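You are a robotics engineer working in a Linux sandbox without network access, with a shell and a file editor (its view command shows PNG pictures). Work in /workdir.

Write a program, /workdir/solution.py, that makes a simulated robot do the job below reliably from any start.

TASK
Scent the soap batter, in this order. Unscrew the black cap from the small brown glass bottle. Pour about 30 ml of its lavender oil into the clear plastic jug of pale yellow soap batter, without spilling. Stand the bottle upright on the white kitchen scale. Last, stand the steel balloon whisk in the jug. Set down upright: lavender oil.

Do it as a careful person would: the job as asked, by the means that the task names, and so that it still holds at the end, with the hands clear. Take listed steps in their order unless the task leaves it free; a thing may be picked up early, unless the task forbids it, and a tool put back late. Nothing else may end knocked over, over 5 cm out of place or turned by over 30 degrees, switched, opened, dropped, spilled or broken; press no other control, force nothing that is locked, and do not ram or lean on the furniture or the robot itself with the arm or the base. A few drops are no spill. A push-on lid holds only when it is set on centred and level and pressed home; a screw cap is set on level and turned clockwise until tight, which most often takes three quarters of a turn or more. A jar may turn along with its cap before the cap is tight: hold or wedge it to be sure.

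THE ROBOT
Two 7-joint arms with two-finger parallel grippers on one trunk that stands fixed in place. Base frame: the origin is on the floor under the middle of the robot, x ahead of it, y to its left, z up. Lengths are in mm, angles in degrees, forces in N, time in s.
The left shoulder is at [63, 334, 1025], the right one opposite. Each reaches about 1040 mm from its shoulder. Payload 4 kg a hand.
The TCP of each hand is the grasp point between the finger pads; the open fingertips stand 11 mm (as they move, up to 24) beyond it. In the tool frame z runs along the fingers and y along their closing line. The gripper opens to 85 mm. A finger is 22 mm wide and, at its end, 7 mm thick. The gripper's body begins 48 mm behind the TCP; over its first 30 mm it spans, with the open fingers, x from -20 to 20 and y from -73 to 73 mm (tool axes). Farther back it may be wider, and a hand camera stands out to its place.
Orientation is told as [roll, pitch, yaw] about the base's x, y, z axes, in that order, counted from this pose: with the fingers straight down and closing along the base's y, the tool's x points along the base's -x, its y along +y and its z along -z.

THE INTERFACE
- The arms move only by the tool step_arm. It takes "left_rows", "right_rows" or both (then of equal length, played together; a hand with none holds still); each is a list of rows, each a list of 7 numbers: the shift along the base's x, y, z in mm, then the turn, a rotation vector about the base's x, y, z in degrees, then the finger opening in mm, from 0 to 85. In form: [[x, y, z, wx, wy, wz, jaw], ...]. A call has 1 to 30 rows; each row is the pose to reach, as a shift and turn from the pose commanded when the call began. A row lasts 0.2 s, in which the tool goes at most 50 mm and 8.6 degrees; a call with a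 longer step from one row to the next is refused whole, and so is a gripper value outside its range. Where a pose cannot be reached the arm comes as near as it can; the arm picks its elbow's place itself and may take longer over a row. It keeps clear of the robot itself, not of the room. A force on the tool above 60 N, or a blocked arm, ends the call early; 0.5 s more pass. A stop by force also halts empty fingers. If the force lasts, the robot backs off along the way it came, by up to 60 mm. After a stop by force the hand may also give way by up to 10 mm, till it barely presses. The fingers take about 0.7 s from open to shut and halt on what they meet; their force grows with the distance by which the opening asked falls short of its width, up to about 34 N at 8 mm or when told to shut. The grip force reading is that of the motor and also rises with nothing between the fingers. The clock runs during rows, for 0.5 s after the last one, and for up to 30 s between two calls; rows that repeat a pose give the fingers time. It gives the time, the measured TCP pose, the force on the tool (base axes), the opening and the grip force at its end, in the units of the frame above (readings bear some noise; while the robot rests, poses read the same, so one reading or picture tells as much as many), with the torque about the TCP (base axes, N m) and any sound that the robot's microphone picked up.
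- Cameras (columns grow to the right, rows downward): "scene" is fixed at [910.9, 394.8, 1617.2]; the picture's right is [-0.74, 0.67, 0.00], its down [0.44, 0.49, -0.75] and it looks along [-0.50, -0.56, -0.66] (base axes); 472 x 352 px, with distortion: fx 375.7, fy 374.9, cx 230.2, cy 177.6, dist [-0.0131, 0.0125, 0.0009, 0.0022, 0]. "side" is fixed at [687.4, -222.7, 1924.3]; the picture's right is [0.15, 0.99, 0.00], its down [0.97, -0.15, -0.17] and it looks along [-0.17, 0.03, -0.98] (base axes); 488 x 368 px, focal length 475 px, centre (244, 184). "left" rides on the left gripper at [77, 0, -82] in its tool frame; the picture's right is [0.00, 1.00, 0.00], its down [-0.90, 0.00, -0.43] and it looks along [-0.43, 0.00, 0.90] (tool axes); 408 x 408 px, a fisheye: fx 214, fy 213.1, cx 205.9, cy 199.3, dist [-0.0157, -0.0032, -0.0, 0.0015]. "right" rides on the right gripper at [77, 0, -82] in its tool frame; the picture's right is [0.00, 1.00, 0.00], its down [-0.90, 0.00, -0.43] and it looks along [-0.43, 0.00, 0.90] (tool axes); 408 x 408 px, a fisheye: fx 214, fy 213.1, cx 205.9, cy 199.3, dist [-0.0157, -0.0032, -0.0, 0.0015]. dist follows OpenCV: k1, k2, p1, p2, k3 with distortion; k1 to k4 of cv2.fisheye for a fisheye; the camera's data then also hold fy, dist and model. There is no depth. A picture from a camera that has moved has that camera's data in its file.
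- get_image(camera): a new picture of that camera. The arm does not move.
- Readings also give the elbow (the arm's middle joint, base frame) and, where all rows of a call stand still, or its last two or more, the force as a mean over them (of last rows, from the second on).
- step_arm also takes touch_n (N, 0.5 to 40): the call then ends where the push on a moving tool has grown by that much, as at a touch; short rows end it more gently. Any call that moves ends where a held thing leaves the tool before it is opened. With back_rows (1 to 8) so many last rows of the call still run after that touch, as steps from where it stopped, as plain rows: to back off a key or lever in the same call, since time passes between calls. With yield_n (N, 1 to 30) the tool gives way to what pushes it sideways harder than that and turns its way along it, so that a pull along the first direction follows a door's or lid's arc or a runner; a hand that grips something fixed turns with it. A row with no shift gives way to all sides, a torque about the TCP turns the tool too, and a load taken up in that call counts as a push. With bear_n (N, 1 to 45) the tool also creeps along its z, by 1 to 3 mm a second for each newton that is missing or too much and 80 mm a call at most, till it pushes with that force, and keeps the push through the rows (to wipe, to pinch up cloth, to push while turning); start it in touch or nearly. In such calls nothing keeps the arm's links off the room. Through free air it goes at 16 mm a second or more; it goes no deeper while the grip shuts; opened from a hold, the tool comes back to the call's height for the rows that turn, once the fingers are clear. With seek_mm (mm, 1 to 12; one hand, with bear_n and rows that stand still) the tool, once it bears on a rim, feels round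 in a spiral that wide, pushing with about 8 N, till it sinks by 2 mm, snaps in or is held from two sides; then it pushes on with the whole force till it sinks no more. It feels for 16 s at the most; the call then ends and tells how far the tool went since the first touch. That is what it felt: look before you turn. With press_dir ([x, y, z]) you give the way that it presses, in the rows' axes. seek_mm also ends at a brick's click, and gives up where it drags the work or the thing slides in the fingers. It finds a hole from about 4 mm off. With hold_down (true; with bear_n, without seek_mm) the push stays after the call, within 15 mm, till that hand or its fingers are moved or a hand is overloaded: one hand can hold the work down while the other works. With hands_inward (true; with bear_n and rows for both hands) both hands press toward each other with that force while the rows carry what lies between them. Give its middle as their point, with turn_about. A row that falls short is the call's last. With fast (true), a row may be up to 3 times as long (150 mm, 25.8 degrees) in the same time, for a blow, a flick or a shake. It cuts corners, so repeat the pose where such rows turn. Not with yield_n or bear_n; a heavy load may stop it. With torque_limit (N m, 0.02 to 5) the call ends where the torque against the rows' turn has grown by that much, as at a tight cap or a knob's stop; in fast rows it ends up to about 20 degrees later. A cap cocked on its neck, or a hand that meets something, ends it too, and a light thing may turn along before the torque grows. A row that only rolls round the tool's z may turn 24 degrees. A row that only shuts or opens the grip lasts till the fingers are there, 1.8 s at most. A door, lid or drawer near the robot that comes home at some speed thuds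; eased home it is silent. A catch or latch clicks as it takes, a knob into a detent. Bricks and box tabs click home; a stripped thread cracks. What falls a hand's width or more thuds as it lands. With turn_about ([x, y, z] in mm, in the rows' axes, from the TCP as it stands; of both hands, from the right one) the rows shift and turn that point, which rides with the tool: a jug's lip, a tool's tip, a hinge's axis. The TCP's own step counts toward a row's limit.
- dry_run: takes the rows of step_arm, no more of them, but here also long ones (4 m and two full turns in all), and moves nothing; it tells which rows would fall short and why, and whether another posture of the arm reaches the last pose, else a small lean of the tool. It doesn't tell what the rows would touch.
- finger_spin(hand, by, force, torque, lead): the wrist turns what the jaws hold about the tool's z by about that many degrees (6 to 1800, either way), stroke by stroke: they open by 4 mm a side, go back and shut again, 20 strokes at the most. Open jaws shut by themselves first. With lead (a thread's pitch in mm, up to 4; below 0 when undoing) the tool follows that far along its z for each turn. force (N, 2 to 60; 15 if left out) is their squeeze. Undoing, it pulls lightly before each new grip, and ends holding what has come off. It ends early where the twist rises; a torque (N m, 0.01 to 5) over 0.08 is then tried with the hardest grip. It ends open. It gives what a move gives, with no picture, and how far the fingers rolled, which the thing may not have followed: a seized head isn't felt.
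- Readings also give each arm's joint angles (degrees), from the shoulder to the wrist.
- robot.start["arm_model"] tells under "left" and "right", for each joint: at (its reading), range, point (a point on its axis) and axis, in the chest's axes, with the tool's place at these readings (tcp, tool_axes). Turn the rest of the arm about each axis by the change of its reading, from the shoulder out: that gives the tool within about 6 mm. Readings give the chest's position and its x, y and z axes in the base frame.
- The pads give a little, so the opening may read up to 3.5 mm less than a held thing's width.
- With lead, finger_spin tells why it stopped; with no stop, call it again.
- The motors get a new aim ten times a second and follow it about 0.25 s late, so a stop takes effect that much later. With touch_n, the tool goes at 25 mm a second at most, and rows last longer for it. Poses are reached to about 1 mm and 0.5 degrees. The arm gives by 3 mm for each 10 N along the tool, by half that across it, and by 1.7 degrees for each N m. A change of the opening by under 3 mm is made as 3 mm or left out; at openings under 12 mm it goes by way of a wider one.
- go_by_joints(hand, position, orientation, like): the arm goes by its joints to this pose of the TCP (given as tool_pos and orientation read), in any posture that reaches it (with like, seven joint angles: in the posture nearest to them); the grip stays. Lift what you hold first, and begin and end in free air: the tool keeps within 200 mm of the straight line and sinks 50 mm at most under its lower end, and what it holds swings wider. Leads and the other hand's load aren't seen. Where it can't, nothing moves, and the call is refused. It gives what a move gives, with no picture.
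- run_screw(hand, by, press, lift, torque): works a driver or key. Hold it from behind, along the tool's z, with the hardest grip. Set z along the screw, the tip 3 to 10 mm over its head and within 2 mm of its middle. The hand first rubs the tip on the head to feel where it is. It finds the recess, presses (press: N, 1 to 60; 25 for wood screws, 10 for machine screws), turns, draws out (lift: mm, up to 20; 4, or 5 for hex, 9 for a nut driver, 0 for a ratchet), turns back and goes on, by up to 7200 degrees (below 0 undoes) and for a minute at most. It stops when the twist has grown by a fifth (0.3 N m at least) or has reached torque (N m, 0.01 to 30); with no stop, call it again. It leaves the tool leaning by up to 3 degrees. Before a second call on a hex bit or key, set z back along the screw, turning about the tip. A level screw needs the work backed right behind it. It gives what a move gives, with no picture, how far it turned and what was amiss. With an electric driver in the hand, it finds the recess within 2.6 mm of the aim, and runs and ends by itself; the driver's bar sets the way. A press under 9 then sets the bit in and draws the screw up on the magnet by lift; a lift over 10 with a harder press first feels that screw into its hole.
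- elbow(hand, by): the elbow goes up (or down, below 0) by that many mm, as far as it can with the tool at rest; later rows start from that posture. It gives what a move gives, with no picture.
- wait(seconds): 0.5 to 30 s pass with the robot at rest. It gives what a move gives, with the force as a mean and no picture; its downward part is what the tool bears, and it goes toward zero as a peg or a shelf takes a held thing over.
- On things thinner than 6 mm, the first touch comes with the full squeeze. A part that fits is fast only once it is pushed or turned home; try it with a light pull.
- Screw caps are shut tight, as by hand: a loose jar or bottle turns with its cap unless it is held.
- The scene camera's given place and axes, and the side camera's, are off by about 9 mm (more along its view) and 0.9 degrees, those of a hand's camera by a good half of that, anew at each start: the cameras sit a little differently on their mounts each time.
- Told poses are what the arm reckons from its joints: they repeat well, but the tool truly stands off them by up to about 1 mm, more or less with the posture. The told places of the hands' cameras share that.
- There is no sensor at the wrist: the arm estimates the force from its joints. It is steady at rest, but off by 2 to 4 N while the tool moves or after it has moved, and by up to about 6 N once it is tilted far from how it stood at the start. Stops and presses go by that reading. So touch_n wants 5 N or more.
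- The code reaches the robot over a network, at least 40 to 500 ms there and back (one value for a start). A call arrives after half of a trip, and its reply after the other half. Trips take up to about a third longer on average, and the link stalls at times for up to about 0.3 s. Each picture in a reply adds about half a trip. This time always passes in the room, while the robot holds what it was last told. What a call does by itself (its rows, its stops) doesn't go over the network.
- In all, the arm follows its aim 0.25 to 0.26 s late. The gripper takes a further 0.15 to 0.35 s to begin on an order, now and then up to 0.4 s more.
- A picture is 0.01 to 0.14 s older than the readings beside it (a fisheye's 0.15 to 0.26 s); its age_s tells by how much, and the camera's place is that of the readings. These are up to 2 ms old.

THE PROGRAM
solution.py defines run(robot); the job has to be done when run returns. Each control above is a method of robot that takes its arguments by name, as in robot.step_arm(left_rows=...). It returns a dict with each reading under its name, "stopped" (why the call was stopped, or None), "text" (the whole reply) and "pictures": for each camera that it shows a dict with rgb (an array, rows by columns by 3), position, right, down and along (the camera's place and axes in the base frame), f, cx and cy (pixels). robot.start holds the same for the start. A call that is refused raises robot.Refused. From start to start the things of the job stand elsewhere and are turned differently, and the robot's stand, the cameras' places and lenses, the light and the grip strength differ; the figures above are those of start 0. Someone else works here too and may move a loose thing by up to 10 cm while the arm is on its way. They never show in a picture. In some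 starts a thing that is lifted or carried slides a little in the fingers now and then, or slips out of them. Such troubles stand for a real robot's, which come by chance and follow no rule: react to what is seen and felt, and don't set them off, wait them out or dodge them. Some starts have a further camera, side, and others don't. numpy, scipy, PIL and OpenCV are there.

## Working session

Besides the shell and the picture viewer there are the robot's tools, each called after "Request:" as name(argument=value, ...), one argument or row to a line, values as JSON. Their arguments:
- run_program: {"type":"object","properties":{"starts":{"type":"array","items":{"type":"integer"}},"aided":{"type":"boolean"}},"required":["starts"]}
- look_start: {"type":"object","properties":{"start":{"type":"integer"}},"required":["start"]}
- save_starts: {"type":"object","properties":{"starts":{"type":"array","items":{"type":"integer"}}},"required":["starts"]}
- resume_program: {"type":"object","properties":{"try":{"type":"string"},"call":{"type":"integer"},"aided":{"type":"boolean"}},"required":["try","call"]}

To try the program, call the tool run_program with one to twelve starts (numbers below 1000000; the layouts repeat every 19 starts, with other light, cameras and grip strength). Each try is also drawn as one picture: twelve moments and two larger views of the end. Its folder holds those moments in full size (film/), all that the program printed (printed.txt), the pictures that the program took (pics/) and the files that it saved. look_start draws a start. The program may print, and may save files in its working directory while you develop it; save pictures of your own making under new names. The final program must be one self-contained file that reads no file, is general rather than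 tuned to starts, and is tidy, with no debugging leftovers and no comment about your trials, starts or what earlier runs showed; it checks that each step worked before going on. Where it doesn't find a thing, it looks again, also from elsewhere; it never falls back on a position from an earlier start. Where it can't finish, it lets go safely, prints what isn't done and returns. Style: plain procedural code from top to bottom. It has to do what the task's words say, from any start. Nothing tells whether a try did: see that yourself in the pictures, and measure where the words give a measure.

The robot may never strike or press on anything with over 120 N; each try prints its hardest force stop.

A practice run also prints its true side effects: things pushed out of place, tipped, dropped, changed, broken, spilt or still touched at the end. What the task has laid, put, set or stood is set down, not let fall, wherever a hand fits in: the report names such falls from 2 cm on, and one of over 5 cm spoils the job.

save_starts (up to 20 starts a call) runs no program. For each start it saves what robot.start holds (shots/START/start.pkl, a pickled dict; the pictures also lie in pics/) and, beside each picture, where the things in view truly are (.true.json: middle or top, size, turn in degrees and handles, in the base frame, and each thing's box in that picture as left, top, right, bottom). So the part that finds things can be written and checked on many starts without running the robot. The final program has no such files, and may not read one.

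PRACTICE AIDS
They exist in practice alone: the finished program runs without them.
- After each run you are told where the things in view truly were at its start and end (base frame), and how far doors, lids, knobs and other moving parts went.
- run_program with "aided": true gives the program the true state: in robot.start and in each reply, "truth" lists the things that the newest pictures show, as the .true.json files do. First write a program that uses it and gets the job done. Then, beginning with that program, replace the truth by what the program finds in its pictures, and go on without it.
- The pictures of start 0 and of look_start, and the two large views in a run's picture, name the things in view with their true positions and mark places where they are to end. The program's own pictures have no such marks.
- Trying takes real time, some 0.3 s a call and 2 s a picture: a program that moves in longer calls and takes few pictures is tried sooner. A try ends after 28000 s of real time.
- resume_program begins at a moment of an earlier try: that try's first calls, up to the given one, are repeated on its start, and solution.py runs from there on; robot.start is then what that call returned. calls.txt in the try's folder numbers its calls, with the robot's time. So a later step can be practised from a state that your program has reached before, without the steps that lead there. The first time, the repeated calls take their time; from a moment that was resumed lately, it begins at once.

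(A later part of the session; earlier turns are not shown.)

View /workdir/dev/a.png

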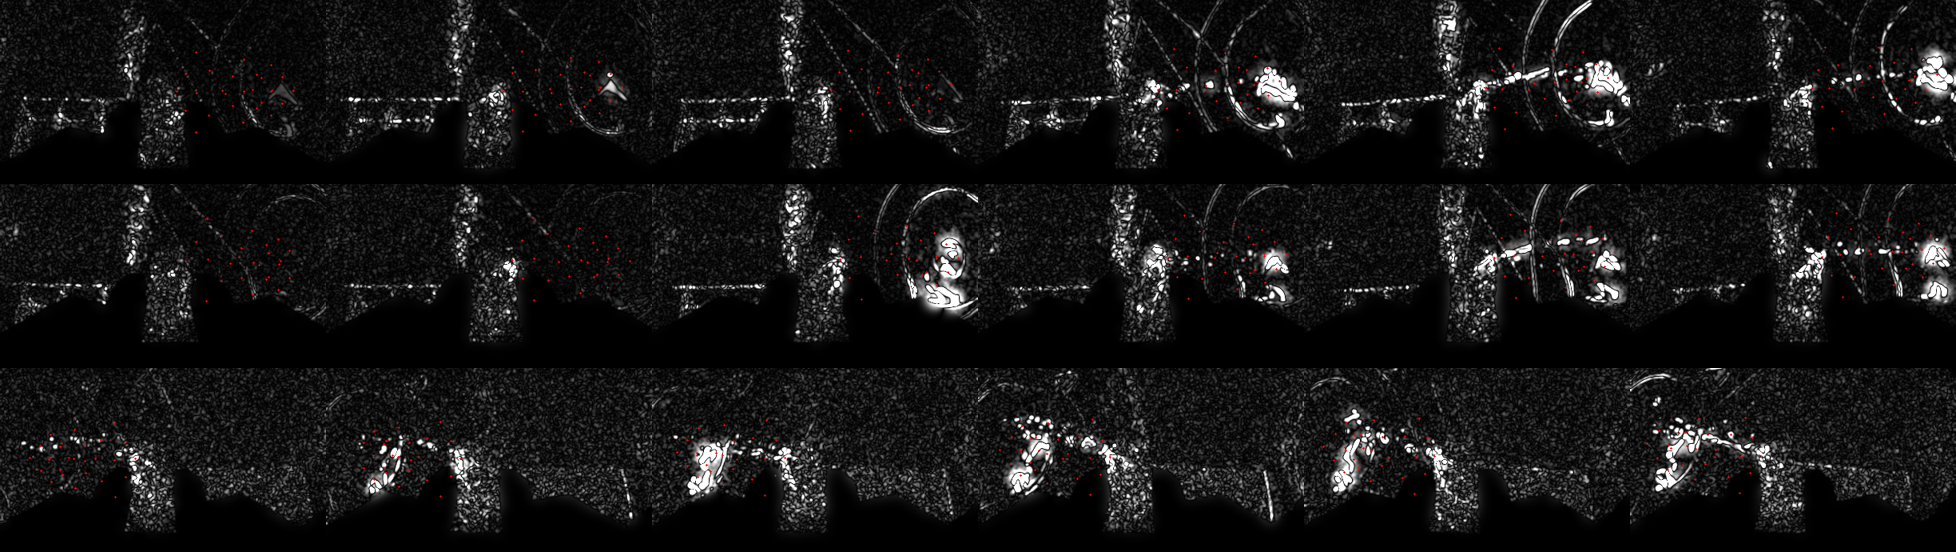

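```bash
cd /workdir; ls; ls dev runs; cat dev/p1_base.py
```

```text
dev
pics
runs
shots
solution.py
start0
dev:
a.png
b.png
c1.py
cam0.py
data.py
e1.py
e2.py
e3.py
e4.py
e5.py
e6.py
e7.py
ev.py
kin0.py
lib0.py
m_left0.png
m_left1.png
m_right0.png
m_right1.png
m_scene0.png
m_scene1.png
m_side0.png
m_side1.png
mont.py
p1_base.py
p2_see.py
p2_truth.py
p3_job.py
p8_weigh.py
p9_log.py
truth.py
v1.py
v2.py
v3.py
weights.py

runs:
002_start0
003_start0
004_start0
005_start0
006_start0
007_start0
008_start0
009_start3
010_start3
011_start1
011_start5
012_start21
012_start23
012_start25
012_start26
012_start27
012_start28
012_start29
012_start30
012_start31
012_start32
012_start33
012_start34
"""Scent the soap batter: uncap the oil, pour 30 ml, bottle on the scale, whisk in the jug.

Lengths are in mm and angles in degrees. A pose is a 4 x 4 matrix in the base frame.
`st` is a dict with the robot, its newest readings and the places of the things last seen.
A step that goes wrong raises RuntimeError.
"""
import itertools

import cv2
import numpy as np
from scipy import ndimage, optimize
from scipy.spatial.transform import Rotation

UP = np.array([0.0, 0.0, 1.0])
FINGERS_DOWN = np.diag([-1.0, 1.0, -1.0])
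OTHER = {"left": "right", "right": "left"}

# Sizes of the things; heights are counted from the table top.
TABLE = 800.0
BOTTLE_RADIUS, BOTTLE_HEIGHT, NECK_RADIUS = 20.0, 85.0, 10.3
CAP_RADIUS, CAP_HEIGHT, CAP_TOP = 14.3, 15.0, 88.0
JUG_RADIUS, JUG_HEIGHT, JUG_REACH = 54.0, 120.0, 104.0
BATTER_RADIUS, BATTER_HEIGHT = 49.0, 86.0
SCALE_HALF_LENGTH, SCALE_HALF_WIDTH, SCALE_HEIGHT, PAN_OFFSET = 110.0, 85.0, 18.0, 18.0
BUTTON = np.array([-86.0, -55.0, 0.0])
WHISK_LENGTH, BALLOON_RADIUS, HANDLE_RADIUS, WHISK_SLOPE = 206.0, 23.0, 9.0, 4.7


# ---------------------------------------------------------------- geometry

def heading(azimuth):
    return np.array([np.cos(np.radians(azimuth)), np.sin(np.radians(azimuth)), 0.0])


def azimuth_of(vector):
    return np.degrees(np.arctan2(vector[1], vector[0]))


def angle_apart(a, b):
    return abs((a - b + 180.0) % 360.0 - 180.0)


def turn(vector):
    return Rotation.from_rotvec(np.asarray(vector, float), degrees=True).as_matrix()


def turn_between(a, b):
    return Rotation.from_matrix(b[:3, :3] @ a[:3, :3].T).as_rotvec(degrees=True)


def pose_at(place, axes, point=(0.0, 0.0, 0.0)):
    """The pose with these axes that brings a point of the tool frame to this place."""
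    pose = np.eye(4)
    pose[:3, :3] = axes
    pose[:3, 3] = np.asarray(place, float) - axes @ np.asarray(point, float)
    return pose


def shifted(pose, by):
    return pose_at(pose[:3, 3] + by, pose[:3, :3])


def placed(pose, points):
    return np.asarray(points, float) @ pose[:3, :3].T + pose[:3, 3]


def blend(a, b, share):
    return pose_at(a[:3, 3] + share * (b[:3, 3] - a[:3, 3]), turn(share * turn_between(a, b)) @ a[:3, :3])


def facing(azimuth, dip):
    """Tool axes with the fingers toward an azimuth, dipped below level, and the camera on top."""
    z = heading(azimuth) * np.cos(np.radians(dip)) - UP * np.sin(np.radians(dip))
    y = heading(azimuth - 90.0)
    return np.column_stack([np.cross(y, z), y, z])


# ---------------------------------------------------------------- moving

def tool(st, hand):
    axes = Rotation.from_euler("xyz", st["now"][hand + "_orientation"], degrees=True).as_matrix()
    return pose_at(st["now"][hand + "_tool_pos"], axes @ FINGERS_DOWN)


def joints(st, hand):
    return np.array(st["now"][hand + "_joint angles"], float)


def opening(st, hand):
    return st["now"][hand + "_gripper_width"]


def holds(st, hand, width):
    return st["jaw"][hand] == 0 and width - 5.0 < opening(st, hand) < width + 3.0


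def is_near(a, b, mm, degrees):
    return np.linalg.norm(a[:3, 3] - b[:3, 3]) < mm and np.linalg.norm(turn_between(a, b)) < degrees


def rest(st, seconds):
    st["now"].update(st["robot"].wait(seconds=seconds))


def step(st, hand, poses, mm=25.0, degrees=6.0, ease=False, **options):
    """Move through the poses, at most mm and degrees a row. Returns why it stopped early, or None."""
    aims = [st["aim"][hand]]
    for goal in poses:
        begin = aims[-1]
        need = max(np.linalg.norm(goal[:3, 3] - begin[:3, 3]) / mm,
                   np.linalg.norm(turn_between(begin, goal)) / degrees, 1.0)
        shares = np.linspace(0.0, 1.0, int(np.ceil(need * (1.6 if ease else 1.0))) + 1)[1:]
        aims += [blend(begin, goal, (1.0 - np.cos(np.pi * s)) / 2.0 if ease else s) for s in shares]
    for first in range(0, len(aims) - 1, 30):
        begin, part = aims[first], aims[first + 1:first + 31]
        rows = [[*(aim[:3, 3] - begin[:3, 3]).tolist(), *turn_between(begin, aim).tolist(), st["jaw"][hand]]
                for aim in part]
        reply = st["robot"].step_arm(**{hand + "_rows": rows}, **options)
        st["now"].update(reply)
        followed = not reply["stopped"] and is_near(tool(st, hand), part[-1], 8.0, 4.0)
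        st["aim"][hand] = part[-1] if followed else tool(st, hand)
        if not followed:
            return reply["stopped"] or "the arm fell short of its aim"
    return None


def move(st, hand, poses, **options):
    stopped = step(st, hand, poses, **options)
    if stopped:
        raise RuntimeError(stopped)


def set_jaw(st, hand, width):
    st["jaw"][hand] = float(width)
    step(st, hand, [st["aim"][hand]])


def lower_until_touch(st, hand, most):
    """Go straight down until the tool meets something. Returns whether it did."""
    return step(st, hand, [shifted(st["aim"][hand], -most * UP)], mm=2.5, touch_n=6) is not None


# ---------------------------------------------------------------- planning

# Balls [x, y, z, radius] in the tool frame that cover the hand behind its fingers.
HAND_BALLS = np.array([
    [0, 52, -55, 19], [0, -52, -55, 19], [0, 52, -80, 19], [0, -52, -80, 19], [0, 0, -72, 24],
    [0, 0, -122, 40], [0, 0, -160, 42], [0, 0, -205, 40], [-41, 0, -102, 16], [-41, 0, -116, 16],
    [80, 0, -102, 21], [54, 30, -157, 20], [54, -30, -157, 20]], float)
FINGER_COUNT = 4
HAND_COUNT = FINGER_COUNT + len(HAND_BALLS)
NO_LOAD = np.zeros((0, 4))


def forward(st, hand, q):
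    """For each row of joint angles: the TCP, the tool's axes, and each joint's point and axis."""
    arm, chest = st["arms"][hand], st["chest"]
    axes, origin = np.tile(chest[:3, :3], (len(q), 1, 1)), np.tile(chest[:3, 3], (len(q), 1))
    points, lines = [], []
    for i in range(7):
        line, point = np.array(arm["axis"][i]) / np.linalg.norm(arm["axis"][i]), np.array(arm["point"][i])
        points.append(axes @ point + origin)
        lines.append(axes @ line)
        skew, angle = np.cross(np.eye(3), line), np.radians(q[:, i] - arm["at"][i])[:, None, None]
        axes = axes @ (np.eye(3) + np.sin(angle) * skew + (1.0 - np.cos(angle)) * (skew @ skew))
        origin = points[-1] - axes @ point
    return axes @ arm["tcp"] + origin, axes @ np.transpose(arm["tool_axes"]), np.stack(points, 1), np.stack(lines, 1)


def inverse(st, hand, poses, q, rounds):
    """Bring each posture to its pose with least joint motion, as the arm does. Also gives the miss."""
    low, high = np.transpose(st["arms"][hand]["range"])
    for _ in range(rounds):
        tcp, axes, points, lines = forward(st, hand, q)
        twist = Rotation.from_matrix(poses[:, :3, :3] @ axes.transpose(0, 2, 1)).as_rotvec()
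        error = np.hstack([(poses[:, :3, 3] - tcp) / 300.0, twist])
        slopes = np.concatenate([np.cross(lines, tcp[:, None] - points) / 300.0, lines], 2)
        normal = slopes.transpose(0, 2, 1) @ slopes + 1e-3 * np.eye(6)
        change = (slopes @ np.linalg.solve(normal, error[..., None]))[..., 0]
        q = np.clip(q + np.degrees(change / np.maximum(1.0, 2.0 * np.abs(change).max(1, keepdims=True))), low, high)
    return q, 300.0 * np.linalg.norm(error, axis=1)


def arm_balls(st, hand, q, jaw):
    """Centres and radii of balls that cover the fingers, the hand and then the links, for each posture."""
    tcp, axes, points, _ = forward(st, hand, q)
    fingers = [[0, side * (jaw / 2 + out), z, radius] for out, z, radius in ((5, 3, 14), (15, -28, 19)) for side in (1, -1)]
    balls = np.vstack([fingers, HAND_BALLS, [[0, 0, -255, 48]]])
    shoulder, elbow, wrist = points[:, 1], points[:, 3], points[:, 5]
    links = [a + share * (b - a) for a, b in ((wrist, elbow), (elbow, shoulder)) for share in np.arange(5) / 5]
    centres = np.concatenate([balls[:, :3] @ axes.transpose(0, 2, 1) + tcp[:, None], np.stack(links, 1)], 1)
    return centres, np.concatenate([balls[:, 3], np.full(len(links), 60.0)])


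def gap_to_block(points, place, azimuth, half_length, half_width, rounding, height):
    """Distance of points from an upright block with rounded corners that stands on the table."""
    offset = points - place
    along = np.maximum(np.abs(offset @ heading(azimuth)) - half_length, 0.0)
    across = np.maximum(np.abs(offset @ heading(azimuth + 90.0)) - half_width, 0.0)
    beside, above = np.hypot(along, across) - rounding, points[..., 2] - TABLE - height
    return np.where((beside > 0) & (above > 0), np.hypot(beside, above), np.maximum(beside, above))


def gap_to_things(st, points, ignore=()):
    """Distance of points from the nearest thing that is known to be on the table."""
    shapes = {"bottle": [(0, 0, BOTTLE_RADIUS, CAP_TOP)], "cap": [(0, 0, CAP_RADIUS, CAP_HEIGHT)],
              "jug": [(0, 0, JUG_RADIUS, JUG_HEIGHT), (JUG_REACH - 18, 0, 18, JUG_HEIGHT)],
              "scale": [(SCALE_HALF_LENGTH, SCALE_HALF_WIDTH, 0, SCALE_HEIGHT + 3)],
              "whisk": [(WHISK_LENGTH / 2 - BALLOON_RADIUS, 0, BALLOON_RADIUS, 2 * BALLOON_RADIUS)]}
    gap = np.full(points.shape[:-1], 500.0)
    for name, thing in st["things"].items():
        if name not in ignore:
            for shape in shapes[name]:
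                gap = np.minimum(gap, gap_to_block(points, thing["place"], thing["azimuth"], *shape))
    return gap


def clearances(st, hand, q, jaw, ignore=(), hands_meet=False):
    """For each posture the gaps: hand to table and things, links to them, and arm to the robot itself."""
    centres, radii = arm_balls(st, hand, q, jaw)
    room = np.minimum(gap_to_things(st, centres, ignore), centres[..., 2] - TABLE) - radii
    others, other_radii = arm_balls(st, OTHER[hand], joints(st, OTHER[hand])[None], opening(st, OTHER[hand]))
    squares = (centres ** 2).sum(2)[..., None] + (others[0] ** 2).sum(1) - 2.0 * centres @ others[0].T
    apart = np.sqrt(np.maximum(squares, 0.0)) - radii[:, None] - other_radii
    if hands_meet:
        apart[:, :HAND_COUNT, :HAND_COUNT] = np.inf
    robot = np.minimum(apart.min(2), np.linalg.norm(centres[..., :2] - st["chest"][:2, 3], axis=2) - 50.0 - radii)
    for shoulder in st["shoulders"].values():
        column = gap_to_block(centres[:, :HAND_COUNT + 3], shoulder, 0, 0, 0, 55, shoulder[2] + 55 - TABLE)
        robot[:, :HAND_COUNT + 3] = np.minimum(robot[:, :HAND_COUNT + 3], column - radii[:HAND_COUNT + 3])
    return room[:, :HAND_COUNT].min(1), room[:, HAND_COUNT:].min(1), robot.min(1)


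def plan(st, hand, paths, costs, jaw, from_here=False, seeds=10, **allow):
    """Rank paths (equally long lists of poses) by cost, joint room and clearance.

    Gives (cost, number of the path, posture at its first pose) for each one the arm can follow, best first.
    """
    paths = np.array(paths)
    low, high = np.transpose(st["arms"][hand]["range"])
    which = np.repeat(np.arange(len(paths)), 1 if from_here else seeds)
    q = np.tile(joints(st, hand), (len(which), 1))
    if not from_here:
        fresh = np.arange(len(which)) % seeds > 0
        q[fresh] = st["random"].uniform([-70, 0, -60, 40, -130, -90, -170], [90, 60, 60, 130, 130, 90, 170], (fresh.sum(), 7))
        q = inverse(st, hand, paths[which, 0], q, 22)[0]
    first = q.copy()
    cost = np.asarray(costs, float)[which] + 0.01 * np.abs(q - joints(st, hand)).sum(1)
    worst = np.zeros(len(which))
    for k in range(paths.shape[1]):
        before = q
        q, miss = inverse(st, hand, paths[which, k], q, 6)
        hand_gap, link_gap, robot_gap = clearances(st, hand, q, jaw, **allow)
        joint_room = np.minimum(q - low, high - q)
        elbow_height = forward(st, hand, q)[2][:, 3, 2]
        worst = np.maximum(worst, (np.maximum(35.0 - joint_room, 0.0) ** 2).sum(1) / 30.0
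                           + 1.5 * np.maximum(20.0 - hand_gap, 0.0) + 0.3 * np.maximum(80.0 - link_gap, 0.0)
                           + 0.5 * np.maximum(80.0 - robot_gap, 0.0) + 0.05 * np.maximum(1250.0 - elbow_height, 0.0))
        cost = cost + 0.02 * np.abs(q - before).sum(1)
        good = (miss < 1.0) & (joint_room.min(1) > 4.0) & (hand_gap > 2.0) & (link_gap > 15.0) & (robot_gap > 20.0)
        which, q, first, cost, worst = which[good], q[good], first[good], cost[good], worst[good]
        if not good.any():
            return []
    order = np.argsort(cost + worst)
    order = order[np.sort(np.unique(which[order], return_index=True)[1])]
    return [(cost[i] + worst[i], which[i], first[i]) for i in order]


def swing_is_clear(st, hand, q, load):
    """Whether the postures keep the arm and its load off the robot and high over all on the table."""
    tcp, axes, _, _ = forward(st, hand, q)
    centres, radii = arm_balls(st, hand, q, opening(st, hand))
    carried = load[:, :3] @ axes.transpose(0, 2, 1) + tcp[:, None]
    centres, radii = np.concatenate([centres, carried], 1), np.concatenate([radii, load[:, 3]])
    over_clutter = (centres[..., 0] + radii > 700.0) & (centres[..., 1] + radii > 60.0)
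    height = (centres[..., 2] - radii - TABLE - np.where(over_clutter, 250.0, JUG_HEIGHT + 25.0)).min(1)
    robot_gap = clearances(st, hand, q, opening(st, hand))[2] - 50.0
    ahead = np.concatenate([tcp[:, None], carried], 1)[..., 0].min(1) - 230.0
    return all(gap.min() >= min(0.0, gap[0] - 3.0, gap[-1] - 3.0) for gap in (height, robot_gap, ahead))


def travel(st, hand, goal, posture, load=NO_LOAD):
    """Swing the arm by its joints, through free air, to a pose in a chosen posture."""
    low, high = np.transpose(st["arms"][hand]["range"])
    shares = np.linspace(0.0, 1.0, 17)[1:, None]
    refusals = 0
    for spread in np.linspace(0.0, 90.0, 900):
        begin = joints(st, hand)
        via = np.clip((begin + posture) / 2.0 + st["random"].normal(0.0, spread + 8.0 * refusals, 7), low + 8.0, high - 8.0)
        route = np.vstack([begin, begin + shares * (via - begin), via + shares * (posture - via)])
        if not swing_is_clear(st, hand, route, load):
            continue
        try:
            follow_route(st, hand, route, load)
            return move(st, hand, [goal])
        except st["robot"].Refused:
            refusals += 1
            if refusals > 8:
                break
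    raise RuntimeError("no free way for the %s arm" % hand)


def follow_route(st, hand, route, load):
    """Go along a list of postures in legs that are each nearly straight and clear."""
    tcp, axes, _, _ = forward(st, hand, route)
    at = 0
    while at < len(route) - 1:
        for to in range(len(route) - 1, at, -1):
            leg = np.linspace(route[at], route[to], 17)
            stray = forward(st, hand, leg)[0] - np.linspace(tcp[at], tcp[to], 17)
            if np.linalg.norm(stray, axis=1).max() < 70.0 and stray[:, 2].min() > -25.0 and swing_is_clear(st, hand, leg, load):
                break
        angles = Rotation.from_matrix(axes[to] @ FINGERS_DOWN).as_euler("xyz", degrees=True)
        reply = st["robot"].go_by_joints(hand=hand, position=tcp[to].tolist(), orientation=angles.tolist(),
                                         like=route[to].tolist())
        st["now"].update(reply)
        st["aim"][hand] = pose_at(tcp[to], axes[to])
        if reply["stopped"] or not is_near(tool(st, hand), st["aim"][hand], 8.0, 4.0):
            st["aim"][hand] = tool(st, hand)
            raise RuntimeError(reply["stopped"] or "the arm fell short of its aim")
        at = to


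def go_to_one_of(st, hand, poses):
    """Swing the arm to the handiest of these poses."""
    ranked = plan(st, hand, [[pose] for pose in poses], np.zeros(len(poses)), opening(st, hand), seeds=20)
    if not ranked:
        raise RuntimeError("the %s arm cannot reach a place to look from" % hand)
    _, number, posture = ranked[0]
    if not is_near(tool(st, hand), poses[number], 5.0, 3.0):
        travel(st, hand, poses[number], posture)


def park(st, hand):
    """Take the hand to its own side of the table, high up, with its camera looking down."""
    side = np.sign(st["shoulders"][hand][1])
    go_to_one_of(st, hand, [pose_at([430.0, side * y, TABLE + 380.0], facing(0.0, 60.0)) for y in (480.0, 600.0)])
```

```bash
cd /workdir; cat dev/p2_see.py; cat dev/p2_truth.py
```

```text
# ---------------------------------------------------------------- pictures

# A finger's outline in the tool frame, as its hand's camera sees it with the jaws wide open.
FINGER_OUTLINE = np.array([[11, 49.5, -2], [11, 49.5, 11], [11, 42.5, 11], [-11, 42.5, 11], [-11, 42.5, -22]])


def pixels_of(view, rays):
    """Rows and columns at which a fisheye camera shows points given in its own frame."""
    x, y, z = np.moveaxis(rays, -1, 0)
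    off_axis = np.hypot(x, y) + 1e-9
    angle = np.minimum(np.arctan2(off_axis, z), 1.6)
    spread = angle * np.polyval([*view["dist"][::-1], 1.0], angle ** 2) / off_axis
    return np.stack([view["fy"] * y * spread + view["cy"], view["f"] * x * spread + view["cx"]])


def sample(view, layer, points):
    """The values of a layer of the picture at points of the base frame; NaN where they are hidden."""
    pixels = pixels_of(view, placed(np.linalg.inv(view["pose"]), points))
    return ndimage.map_coordinates(view[layer], pixels, order=1, cval=np.nan)


def mean_seen(values):
    """The mean over the last axis; it shrinks toward zero when over a third of the values is hidden."""
    return np.nansum(values, -1) / np.maximum(np.isfinite(values).sum(-1), 0.67 * values.shape[-1])


def grid(centre, reach, spacing):
    lines = [c + s * np.arange(-round(r / s), round(r / s) + 1) for c, r, s in zip(centre, reach, spacing)]
    return np.stack(np.meshgrid(*lines), -1).reshape(-1, len(lines))


def best_of(score, guesses, spacing, rounds=4):
    """The guess with the best score, refined on ever finer grids round it, and that score."""
    spacing = np.asarray(spacing, float)
    for _ in range(rounds + 1):
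        scores = np.concatenate([score(part) for part in np.array_split(guesses, len(guesses) // 3000 + 1)])
        best = guesses[scores.argmax()]
        guesses = grid(best, 1.5 * spacing, np.maximum(spacing / 2.0, 1e-6))
        spacing = spacing / 2.0
    return best, scores.max()


def hidden_pixels(st, view, hand):
    """Where the picture shows the robot's own arms, or nothing."""
    rows, columns = np.indices(view["rgb"].shape[:2])
    hidden = (np.hypot(columns - view["cx"], rows - view["cy"]) > 1.07 * view["f"]).astype(np.uint8)
    other = OTHER[hand]
    centres, radii = arm_balls(st, other, joints(st, other)[None], opening(st, other))
    rays = placed(np.linalg.inv(view["pose"]), centres[0])
    sizes = 1.2 * view["f"] * np.arcsin(np.minimum(radii / np.linalg.norm(rays, axis=1), 1.0))
    for (row, column), size, ray in zip(pixels_of(view, rays).T, sizes, rays):
        if ray[2] > 0:
            cv2.circle(hidden, (int(column), int(row)), int(size), 1, -1)
    y = opening(st, hand) / 2.0
    z = 25.0 - 13.0 * (y / 42.5) ** 2
    half = np.array([[-13, y - 2, z - 40], [-13, y - 2, z], [13, y - 2, z], [13, y + 9, z], [13, y + 16, z - 15],
                     [13, y + 16, z - 36], [20, y + 36, z - 40], [20, 90, -65], [-20, 60, -90]])
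    outline = pixels_of(view, placed(np.linalg.inv(st["mounts"][hand]), np.vstack([half[::-1], half * [1, -1, 1]])))
    return cv2.fillPoly(hidden, [outline[::-1].T.round().astype(np.int32)], 1) > 0


def develop(st, picture, hand):
    """Add to a picture its camera's pose and layers of brightness and tint, counted from the table's white."""
    view = dict(picture, pose=tool(st, hand) @ st["mounts"][hand])
    rgb = cv2.GaussianBlur(picture["rgb"].astype(np.float32), (0, 0), 0.6) / st["white"][hand]
    rgb[hidden_pixels(st, view, hand)] = np.nan
    rgb /= np.nanpercentile(rgb.max(2), 90)
    red, green, blue = np.moveaxis(np.log(rgb + 0.06), 2, 0)
    view.update(light=rgb.max(2), brown=red - blue, red=red - green, green=green - 0.7 * red - 0.3 * blue,
                yellow=green - blue - 1.5 * np.abs(red - green))
    view["yellow"][(picture["rgb"].min(2) > 245) | (rgb.min(2) > 1.08)] = np.nan  # glare hides the tint
    return view


def look(st, hand):
    return develop(st, st["robot"].get_image(camera=hand)["pictures"][hand], hand)


def calibrate(st, hand, picture):
    """From a picture of the open fingers over the table, learn how the camera sits and how it tints white."""
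    colours = cv2.blur(picture["rgb"], (5, 5)).reshape(-1, 3)
    colours = colours[colours.max(1) < 250].astype(float)
    white = np.median(colours[colours[:, 2] >= np.percentile(colours[:, 2], 90)], axis=0)
    st["white"][hand] = (white / white.mean()).astype(np.float32)
    rgb = cv2.GaussianBlur(picture["rgb"] / white, (0, 0), 0.8)
    shade = np.minimum(rgb.max(2) + 1.5 * (rgb[..., 0] - rgb[..., 2]), 1.0)

    axes = np.column_stack([picture["right"], picture["down"], picture["along"]])
    told = np.linalg.inv(tool(st, hand)) @ pose_at(picture["position"], Rotation.from_matrix(axes).as_matrix())
    points, inward = [], []
    for side in (1.0, -1.0):
        corners = placed(np.linalg.inv(told), FINGER_OUTLINE * [1.0, side, 1.0])
        for a, b in zip(corners[:-1], corners[1:]):
            points += list(np.linspace(a, b, 9)[1:-1])
            inward += [side * np.cross(b, a) / np.linalg.norm(np.cross(b, a))] * 7
    probes = np.array(points) + 0.8 * np.array([-1.0, 1.0])[:, None, None] * np.array(inward)

    def outline_contrast(guesses):
        rays = (probes - guesses[:, None, None, :3]) @ turn(guesses[:, 3:] * UP)[:, None]
        values = ndimage.map_coordinates(shade, pixels_of(picture, rays), order=1)
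        return (values[:, 0] - values[:, 1]).mean(1)

    spacing = [1.5, 1.5, 1.5, 1.0]
    error, contrast = best_of(outline_contrast, grid(np.zeros(4), [15.0, 15.0, 21.0, 1.0], spacing), spacing)
    st["mounts"][hand] = told @ pose_at(error[:3], turn(error[3] * UP))
    return error, contrast


# ---------------------------------------------------------------- what the things look like
# Each score takes guesses [x, y, azimuth] and gives about 1 where the picture shows the thing, 0 where not.

def probe(view, layer, guesses, points):
    """A layer's values at points [along, across, height] of a thing, for each guess."""
    return sample(view, layer, points @ turn(-guesses[:, 2:] * UP) + (guesses * [1.0, 1.0, 0.0] + TABLE * UP)[:, None])


def contrast(view, layer, guesses, low, high, full):
    """By how much a layer is higher at each of some points than at its partner, from -1 to 1."""
    return np.tanh(1.5 * (probe(view, layer, guesses, high) - probe(view, layer, guesses, low)) / full)


def ring(radius, height, angles=range(0, 360, 20)):
    return np.array([radius * heading(angle) + height * UP for angle in angles])


def bottle_score(view, guesses, capped):
    """A dark top, the cap or the mouth, over a dark red shoulder."""
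    eye = view["pose"][:3, 3]
    guesses = np.column_stack([guesses[:, :2], azimuth_of((guesses - eye).T)])
    margin = 0.006 * (eye[2] - TABLE)

    def edge(radius, height, angles):
        inner, outer = (probe(view, "light", guesses, ring(radius + out, height, angles)) for out in (-margin, margin))
        step = np.log((outer + 0.1) / (inner + 0.1))
        return mean_seen(np.tanh(2.0 * np.maximum(step, -0.7 * step)))

    radius, height = (CAP_RADIUS, CAP_TOP) if capped else (NECK_RADIUS, BOTTLE_HEIGHT)
    outline = (0.45 * edge(radius, height, range(-90, 91, 15)) + 0.15 * edge(radius, height - 8.0, (-100, -90, 90, 100))
               + 0.4 * edge(BOTTLE_RADIUS, 58.0, (-120, -105, -90, -75, 75, 90, 105, 120)))
    shoulder = ring(17.0, 65.0, range(110, 251, 20))
    body = np.vstack([shoulder, ring(0.7 * radius, height, range(0, 360, 60)), ring(radius, 76.0, (150, 210))])
    dark = np.clip(3.5 - 5.0 * probe(view, "light", guesses, body), 0.0, 1.0)
    red = np.tanh(mean_seen(probe(view, "red", guesses, shoulder)) / 0.12)
    return outline * mean_seen(dark) ** 2 * (0.3 + 0.7 * red)


def batter_score(view, guesses):
    yellow = probe(view, "yellow", guesses, np.vstack([ring(radius, BATTER_HEIGHT, range(0, 360, 30)) for radius in (22.0, 44.0)]))
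    return np.maximum(mean_seen(np.tanh(yellow / 0.12)), 0.0)


def jug_score(view, guesses):
    """The batter's outline, a disc drawn out toward the spout, save where it also shows through the wall."""
    angles = np.concatenate([np.arange(-135.0, 136.0, 10.0), np.arange(145.0, 216.0, 5.0)])
    radii = BATTER_RADIUS + 14.0 * np.maximum(1.0 - angle_apart(angles, 180.0) / 48.0, 0.0) ** 2
    inner, outer = ((radii + out)[:, None] * ring(1.0, 0.0, angles) + BATTER_HEIGHT * UP for out in (-3.0, 3.0))
    edge = contrast(view, "yellow", guesses, outer, inner, 0.25)
    to_eye = view["pose"][:3, 3] - guesses * [1.0, 1.0, 0.0] - (TABLE + BATTER_HEIGHT) * UP
    outward = ring(1.0, -0.25, angles) @ turn(-guesses[:, 2:] * UP)
    weights = np.where((outward * to_eye[:, None]).sum(2) > BATTER_RADIUS, 0.1, 1.0)
    return mean_seen(edge * weights) / weights.mean(1) * batter_score(view, guesses)


def button_score(view, guesses):
    rim = contrast(view, "light", guesses, ring(6.0, 21.0, range(0, 360, 45)), ring(14.0, SCALE_HEIGHT, range(0, 360, 45)), 0.4)
    return np.maximum(mean_seen(rim), 0.0)


def scale_score(view, guesses):
    """From the place of its black button on: a greenish display, a blank pan and the maker's name beyond."""
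    def patch(along, across):
        return np.array([[a, b, SCALE_HEIGHT] for a in along for b in across]) - BUTTON
    across = np.arange(-20.0, 21.0, 8.0)
    display = contrast(view, "green", guesses, patch((-104.0, -62.0), across), patch((-90.0, -78.0), across), 0.04)
    name = contrast(view, "light", guesses, patch((91.0, 91.0), 0.8 * across), patch((82.0, 100.0), 0.8 * across), 0.12)
    pan = np.clip(5.0 * probe(view, "light", guesses, patch((-45.0, 10.0, 65.0), (-65.0, 0.0, 65.0))) - 2.5, 0.0, 1.0)
    return button_score(view, guesses) * (0.6 * mean_seen(display) + 0.4 * mean_seen(name)) * mean_seen(pan)


def whisk_points(along, across):
    """Points beside the axis of the lying whisk, counted from its middle toward the balloon."""
    along, across = np.broadcast_arrays(np.asarray(along, float), across)
    height = BALLOON_RADIUS - (WHISK_LENGTH / 2 - BALLOON_RADIUS - along) * np.sin(np.radians(WHISK_SLOPE))
    return np.column_stack([along, across, height])


def steel_contrast(view, guesses, inner, outer):
    """How much greyer or darker some points are than the bare ground beside them."""
    greyer = probe(view, "brown", guesses, outer) - probe(view, "brown", guesses, inner)
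    ground = probe(view, "light", guesses, outer)
    darker = 1.0 - probe(view, "light", guesses, inner) / (ground + 0.01)
    return np.tanh(3.0 * (np.maximum(greyer, 0.0) + np.maximum(darker, 0.0))) * np.clip(5.0 * ground - 1.5, 0.0, 1.0)


def thin_steel_score(view, guesses):
    return mean_seen(steel_contrast(view, guesses, ring(0.0, 16.0, range(0, 360, 45)), ring(24.0, 16.0, range(0, 360, 45))))


def whisk_score(view, guesses):
    """A slim handle and a widening balloon with bare ground all round."""
    handle, balloon, width = np.arange(-95.0, -5.0, 14.0), np.array([15.0, 35.0, 55.0, 70.0, 85.0]), np.array([6.0, 13.0, 19.0, 22.0, 21.0])
    slim = np.minimum(*[steel_contrast(view, guesses, whisk_points(handle, 5.5 * side), whisk_points(handle, 17.0 * side)) for side in (1, -1)])
    wires = np.minimum(*[sum(steel_contrast(view, guesses, whisk_points(balloon, share * side * width), whisk_points(balloon, side * (width + 12.0)))
                             for share in (0.2, 0.5, 0.8)) / 3.0 for side in (1, -1)])
    across = np.array([-4.0, 0.0, 4.0])
    butt = steel_contrast(view, guesses, whisk_points(-98.0, across), whisk_points(-112.0, across))
    tip = steel_contrast(view, guesses, whisk_points(97.0, across), whisk_points(114.0, across))
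    return mean_seen(slim) * np.sqrt(mean_seen(wires)) * (0.2 + 0.6 * mean_seen(butt) + 0.2 * mean_seen(tip))


def sight(st, view, name, near, reach):
    """The best match for a thing within reach of a place, and its score."""
    def bottle(view, guesses):
        return bottle_score(view, guesses, "cap" not in st["things"])

    hint, score, spacing, turning, keep = {
        "bottle": (bottle, bottle, 4.0, 0.0, 5), "jug": (batter_score, jug_score, 4.0, 10.0, 120),
        "scale": (button_score, scale_score, 4.0, 4.0, 100), "whisk": (thin_steel_score, whisk_score, 6.0, 6.0, 400)}[name]
    spacing = min(spacing, reach / 12.0)
    places = grid([near[0], near[1], 0.0], [reach, reach, 0.0], [spacing, spacing, 1.0])
    taken = gap_to_things(st, places + TABLE * UP, ignore=(name, "scale") if name == "bottle" else (name,)) < 0.0 + 20.0 * (name == "whisk")
    places = places[np.isfinite(probe(view, "light", places, ring(0.0, 50.0, [0]))[:, 0]) & (places[:, 0] > 230.0) & ~taken]
    if not len(places):
        return None, 0.0
    hints = np.concatenate([hint(view, part) for part in np.array_split(places, len(places) // 3000 + 1)])
    turns = np.arange(0.0, 360.0, turning or 360.0)[:, None] * UP
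    guesses = (places[np.argsort(-hints)[:keep], None] + turns).reshape(-1, 3)
    (x, y, azimuth), match = best_of(lambda part: score(view, part), guesses, [spacing, spacing, turning])
    place = np.array([x, y, TABLE]) - (turn(azimuth * UP) @ BUTTON if name == "scale" else 0.0)
    return {"place": place, "azimuth": azimuth}, match


def look(st, name):
    r = st["robot"].get_image(camera=name); use_truth(st, r.get("truth", [])); return r["pictures"][name]
def use_truth(st, T):
    for t in T:
        n = {"lavender oil bottle":"bottle","plastic funnel jug":"jug","kitchen scale pan":"scale","large balloon whisk":"whisk"}.get(t["name"])
        if not n: continue
        p = np.array(t.get("centre", t.get("top"))); p[2] = TABLE; a = t["yaw"]
        if n == "scale": a += 90; p -= PAN_OFFSET * heading(a)
        if n == "jug": p += 5 * heading(a)
        st["things"][n] = {"place": p, "azimuth": a}
def sight_bottle(st, view, near, reach): return st["things"]["bottle"]["place"]
def is_bare(st, spot): return spot[0] > st["things"]["scale"]["place"][0] - 80
def over(st, hand, place, height):
    ahead = azimuth_of(place - st["shoulders"][hand])
    go_to_one_of(st, hand, [pose_at(place + height * UP - (height * np.tan(np.radians(75 - dip))) * heading(ahead + a), facing(ahead + a, dip), [77, 0, -82]) for a in (-60, -30, 0, 30, 60) for dip in (65, 50)])
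def find(st, name):
    hand = "left" if name in ("bottle", "scale") else "right"
    set_jaw(st, hand, 85)
    over(st, hand, st["things"][name]["place"], 300); look(st, hand)
def survey(st):
    use_truth(st, st["robot"].start["truth"])
    go_to_one_of(st, "right", [pose_at([400, -330, TABLE + 350], facing(0, 62))])
    go_to_one_of(st, "left", [pose_at([400, 130, TABLE + 350], facing(0, 62))])
    for c in st["cameras"]: look(st, c)
    find(st, "scale"); find(st, "jug"); park(st, "right")
```

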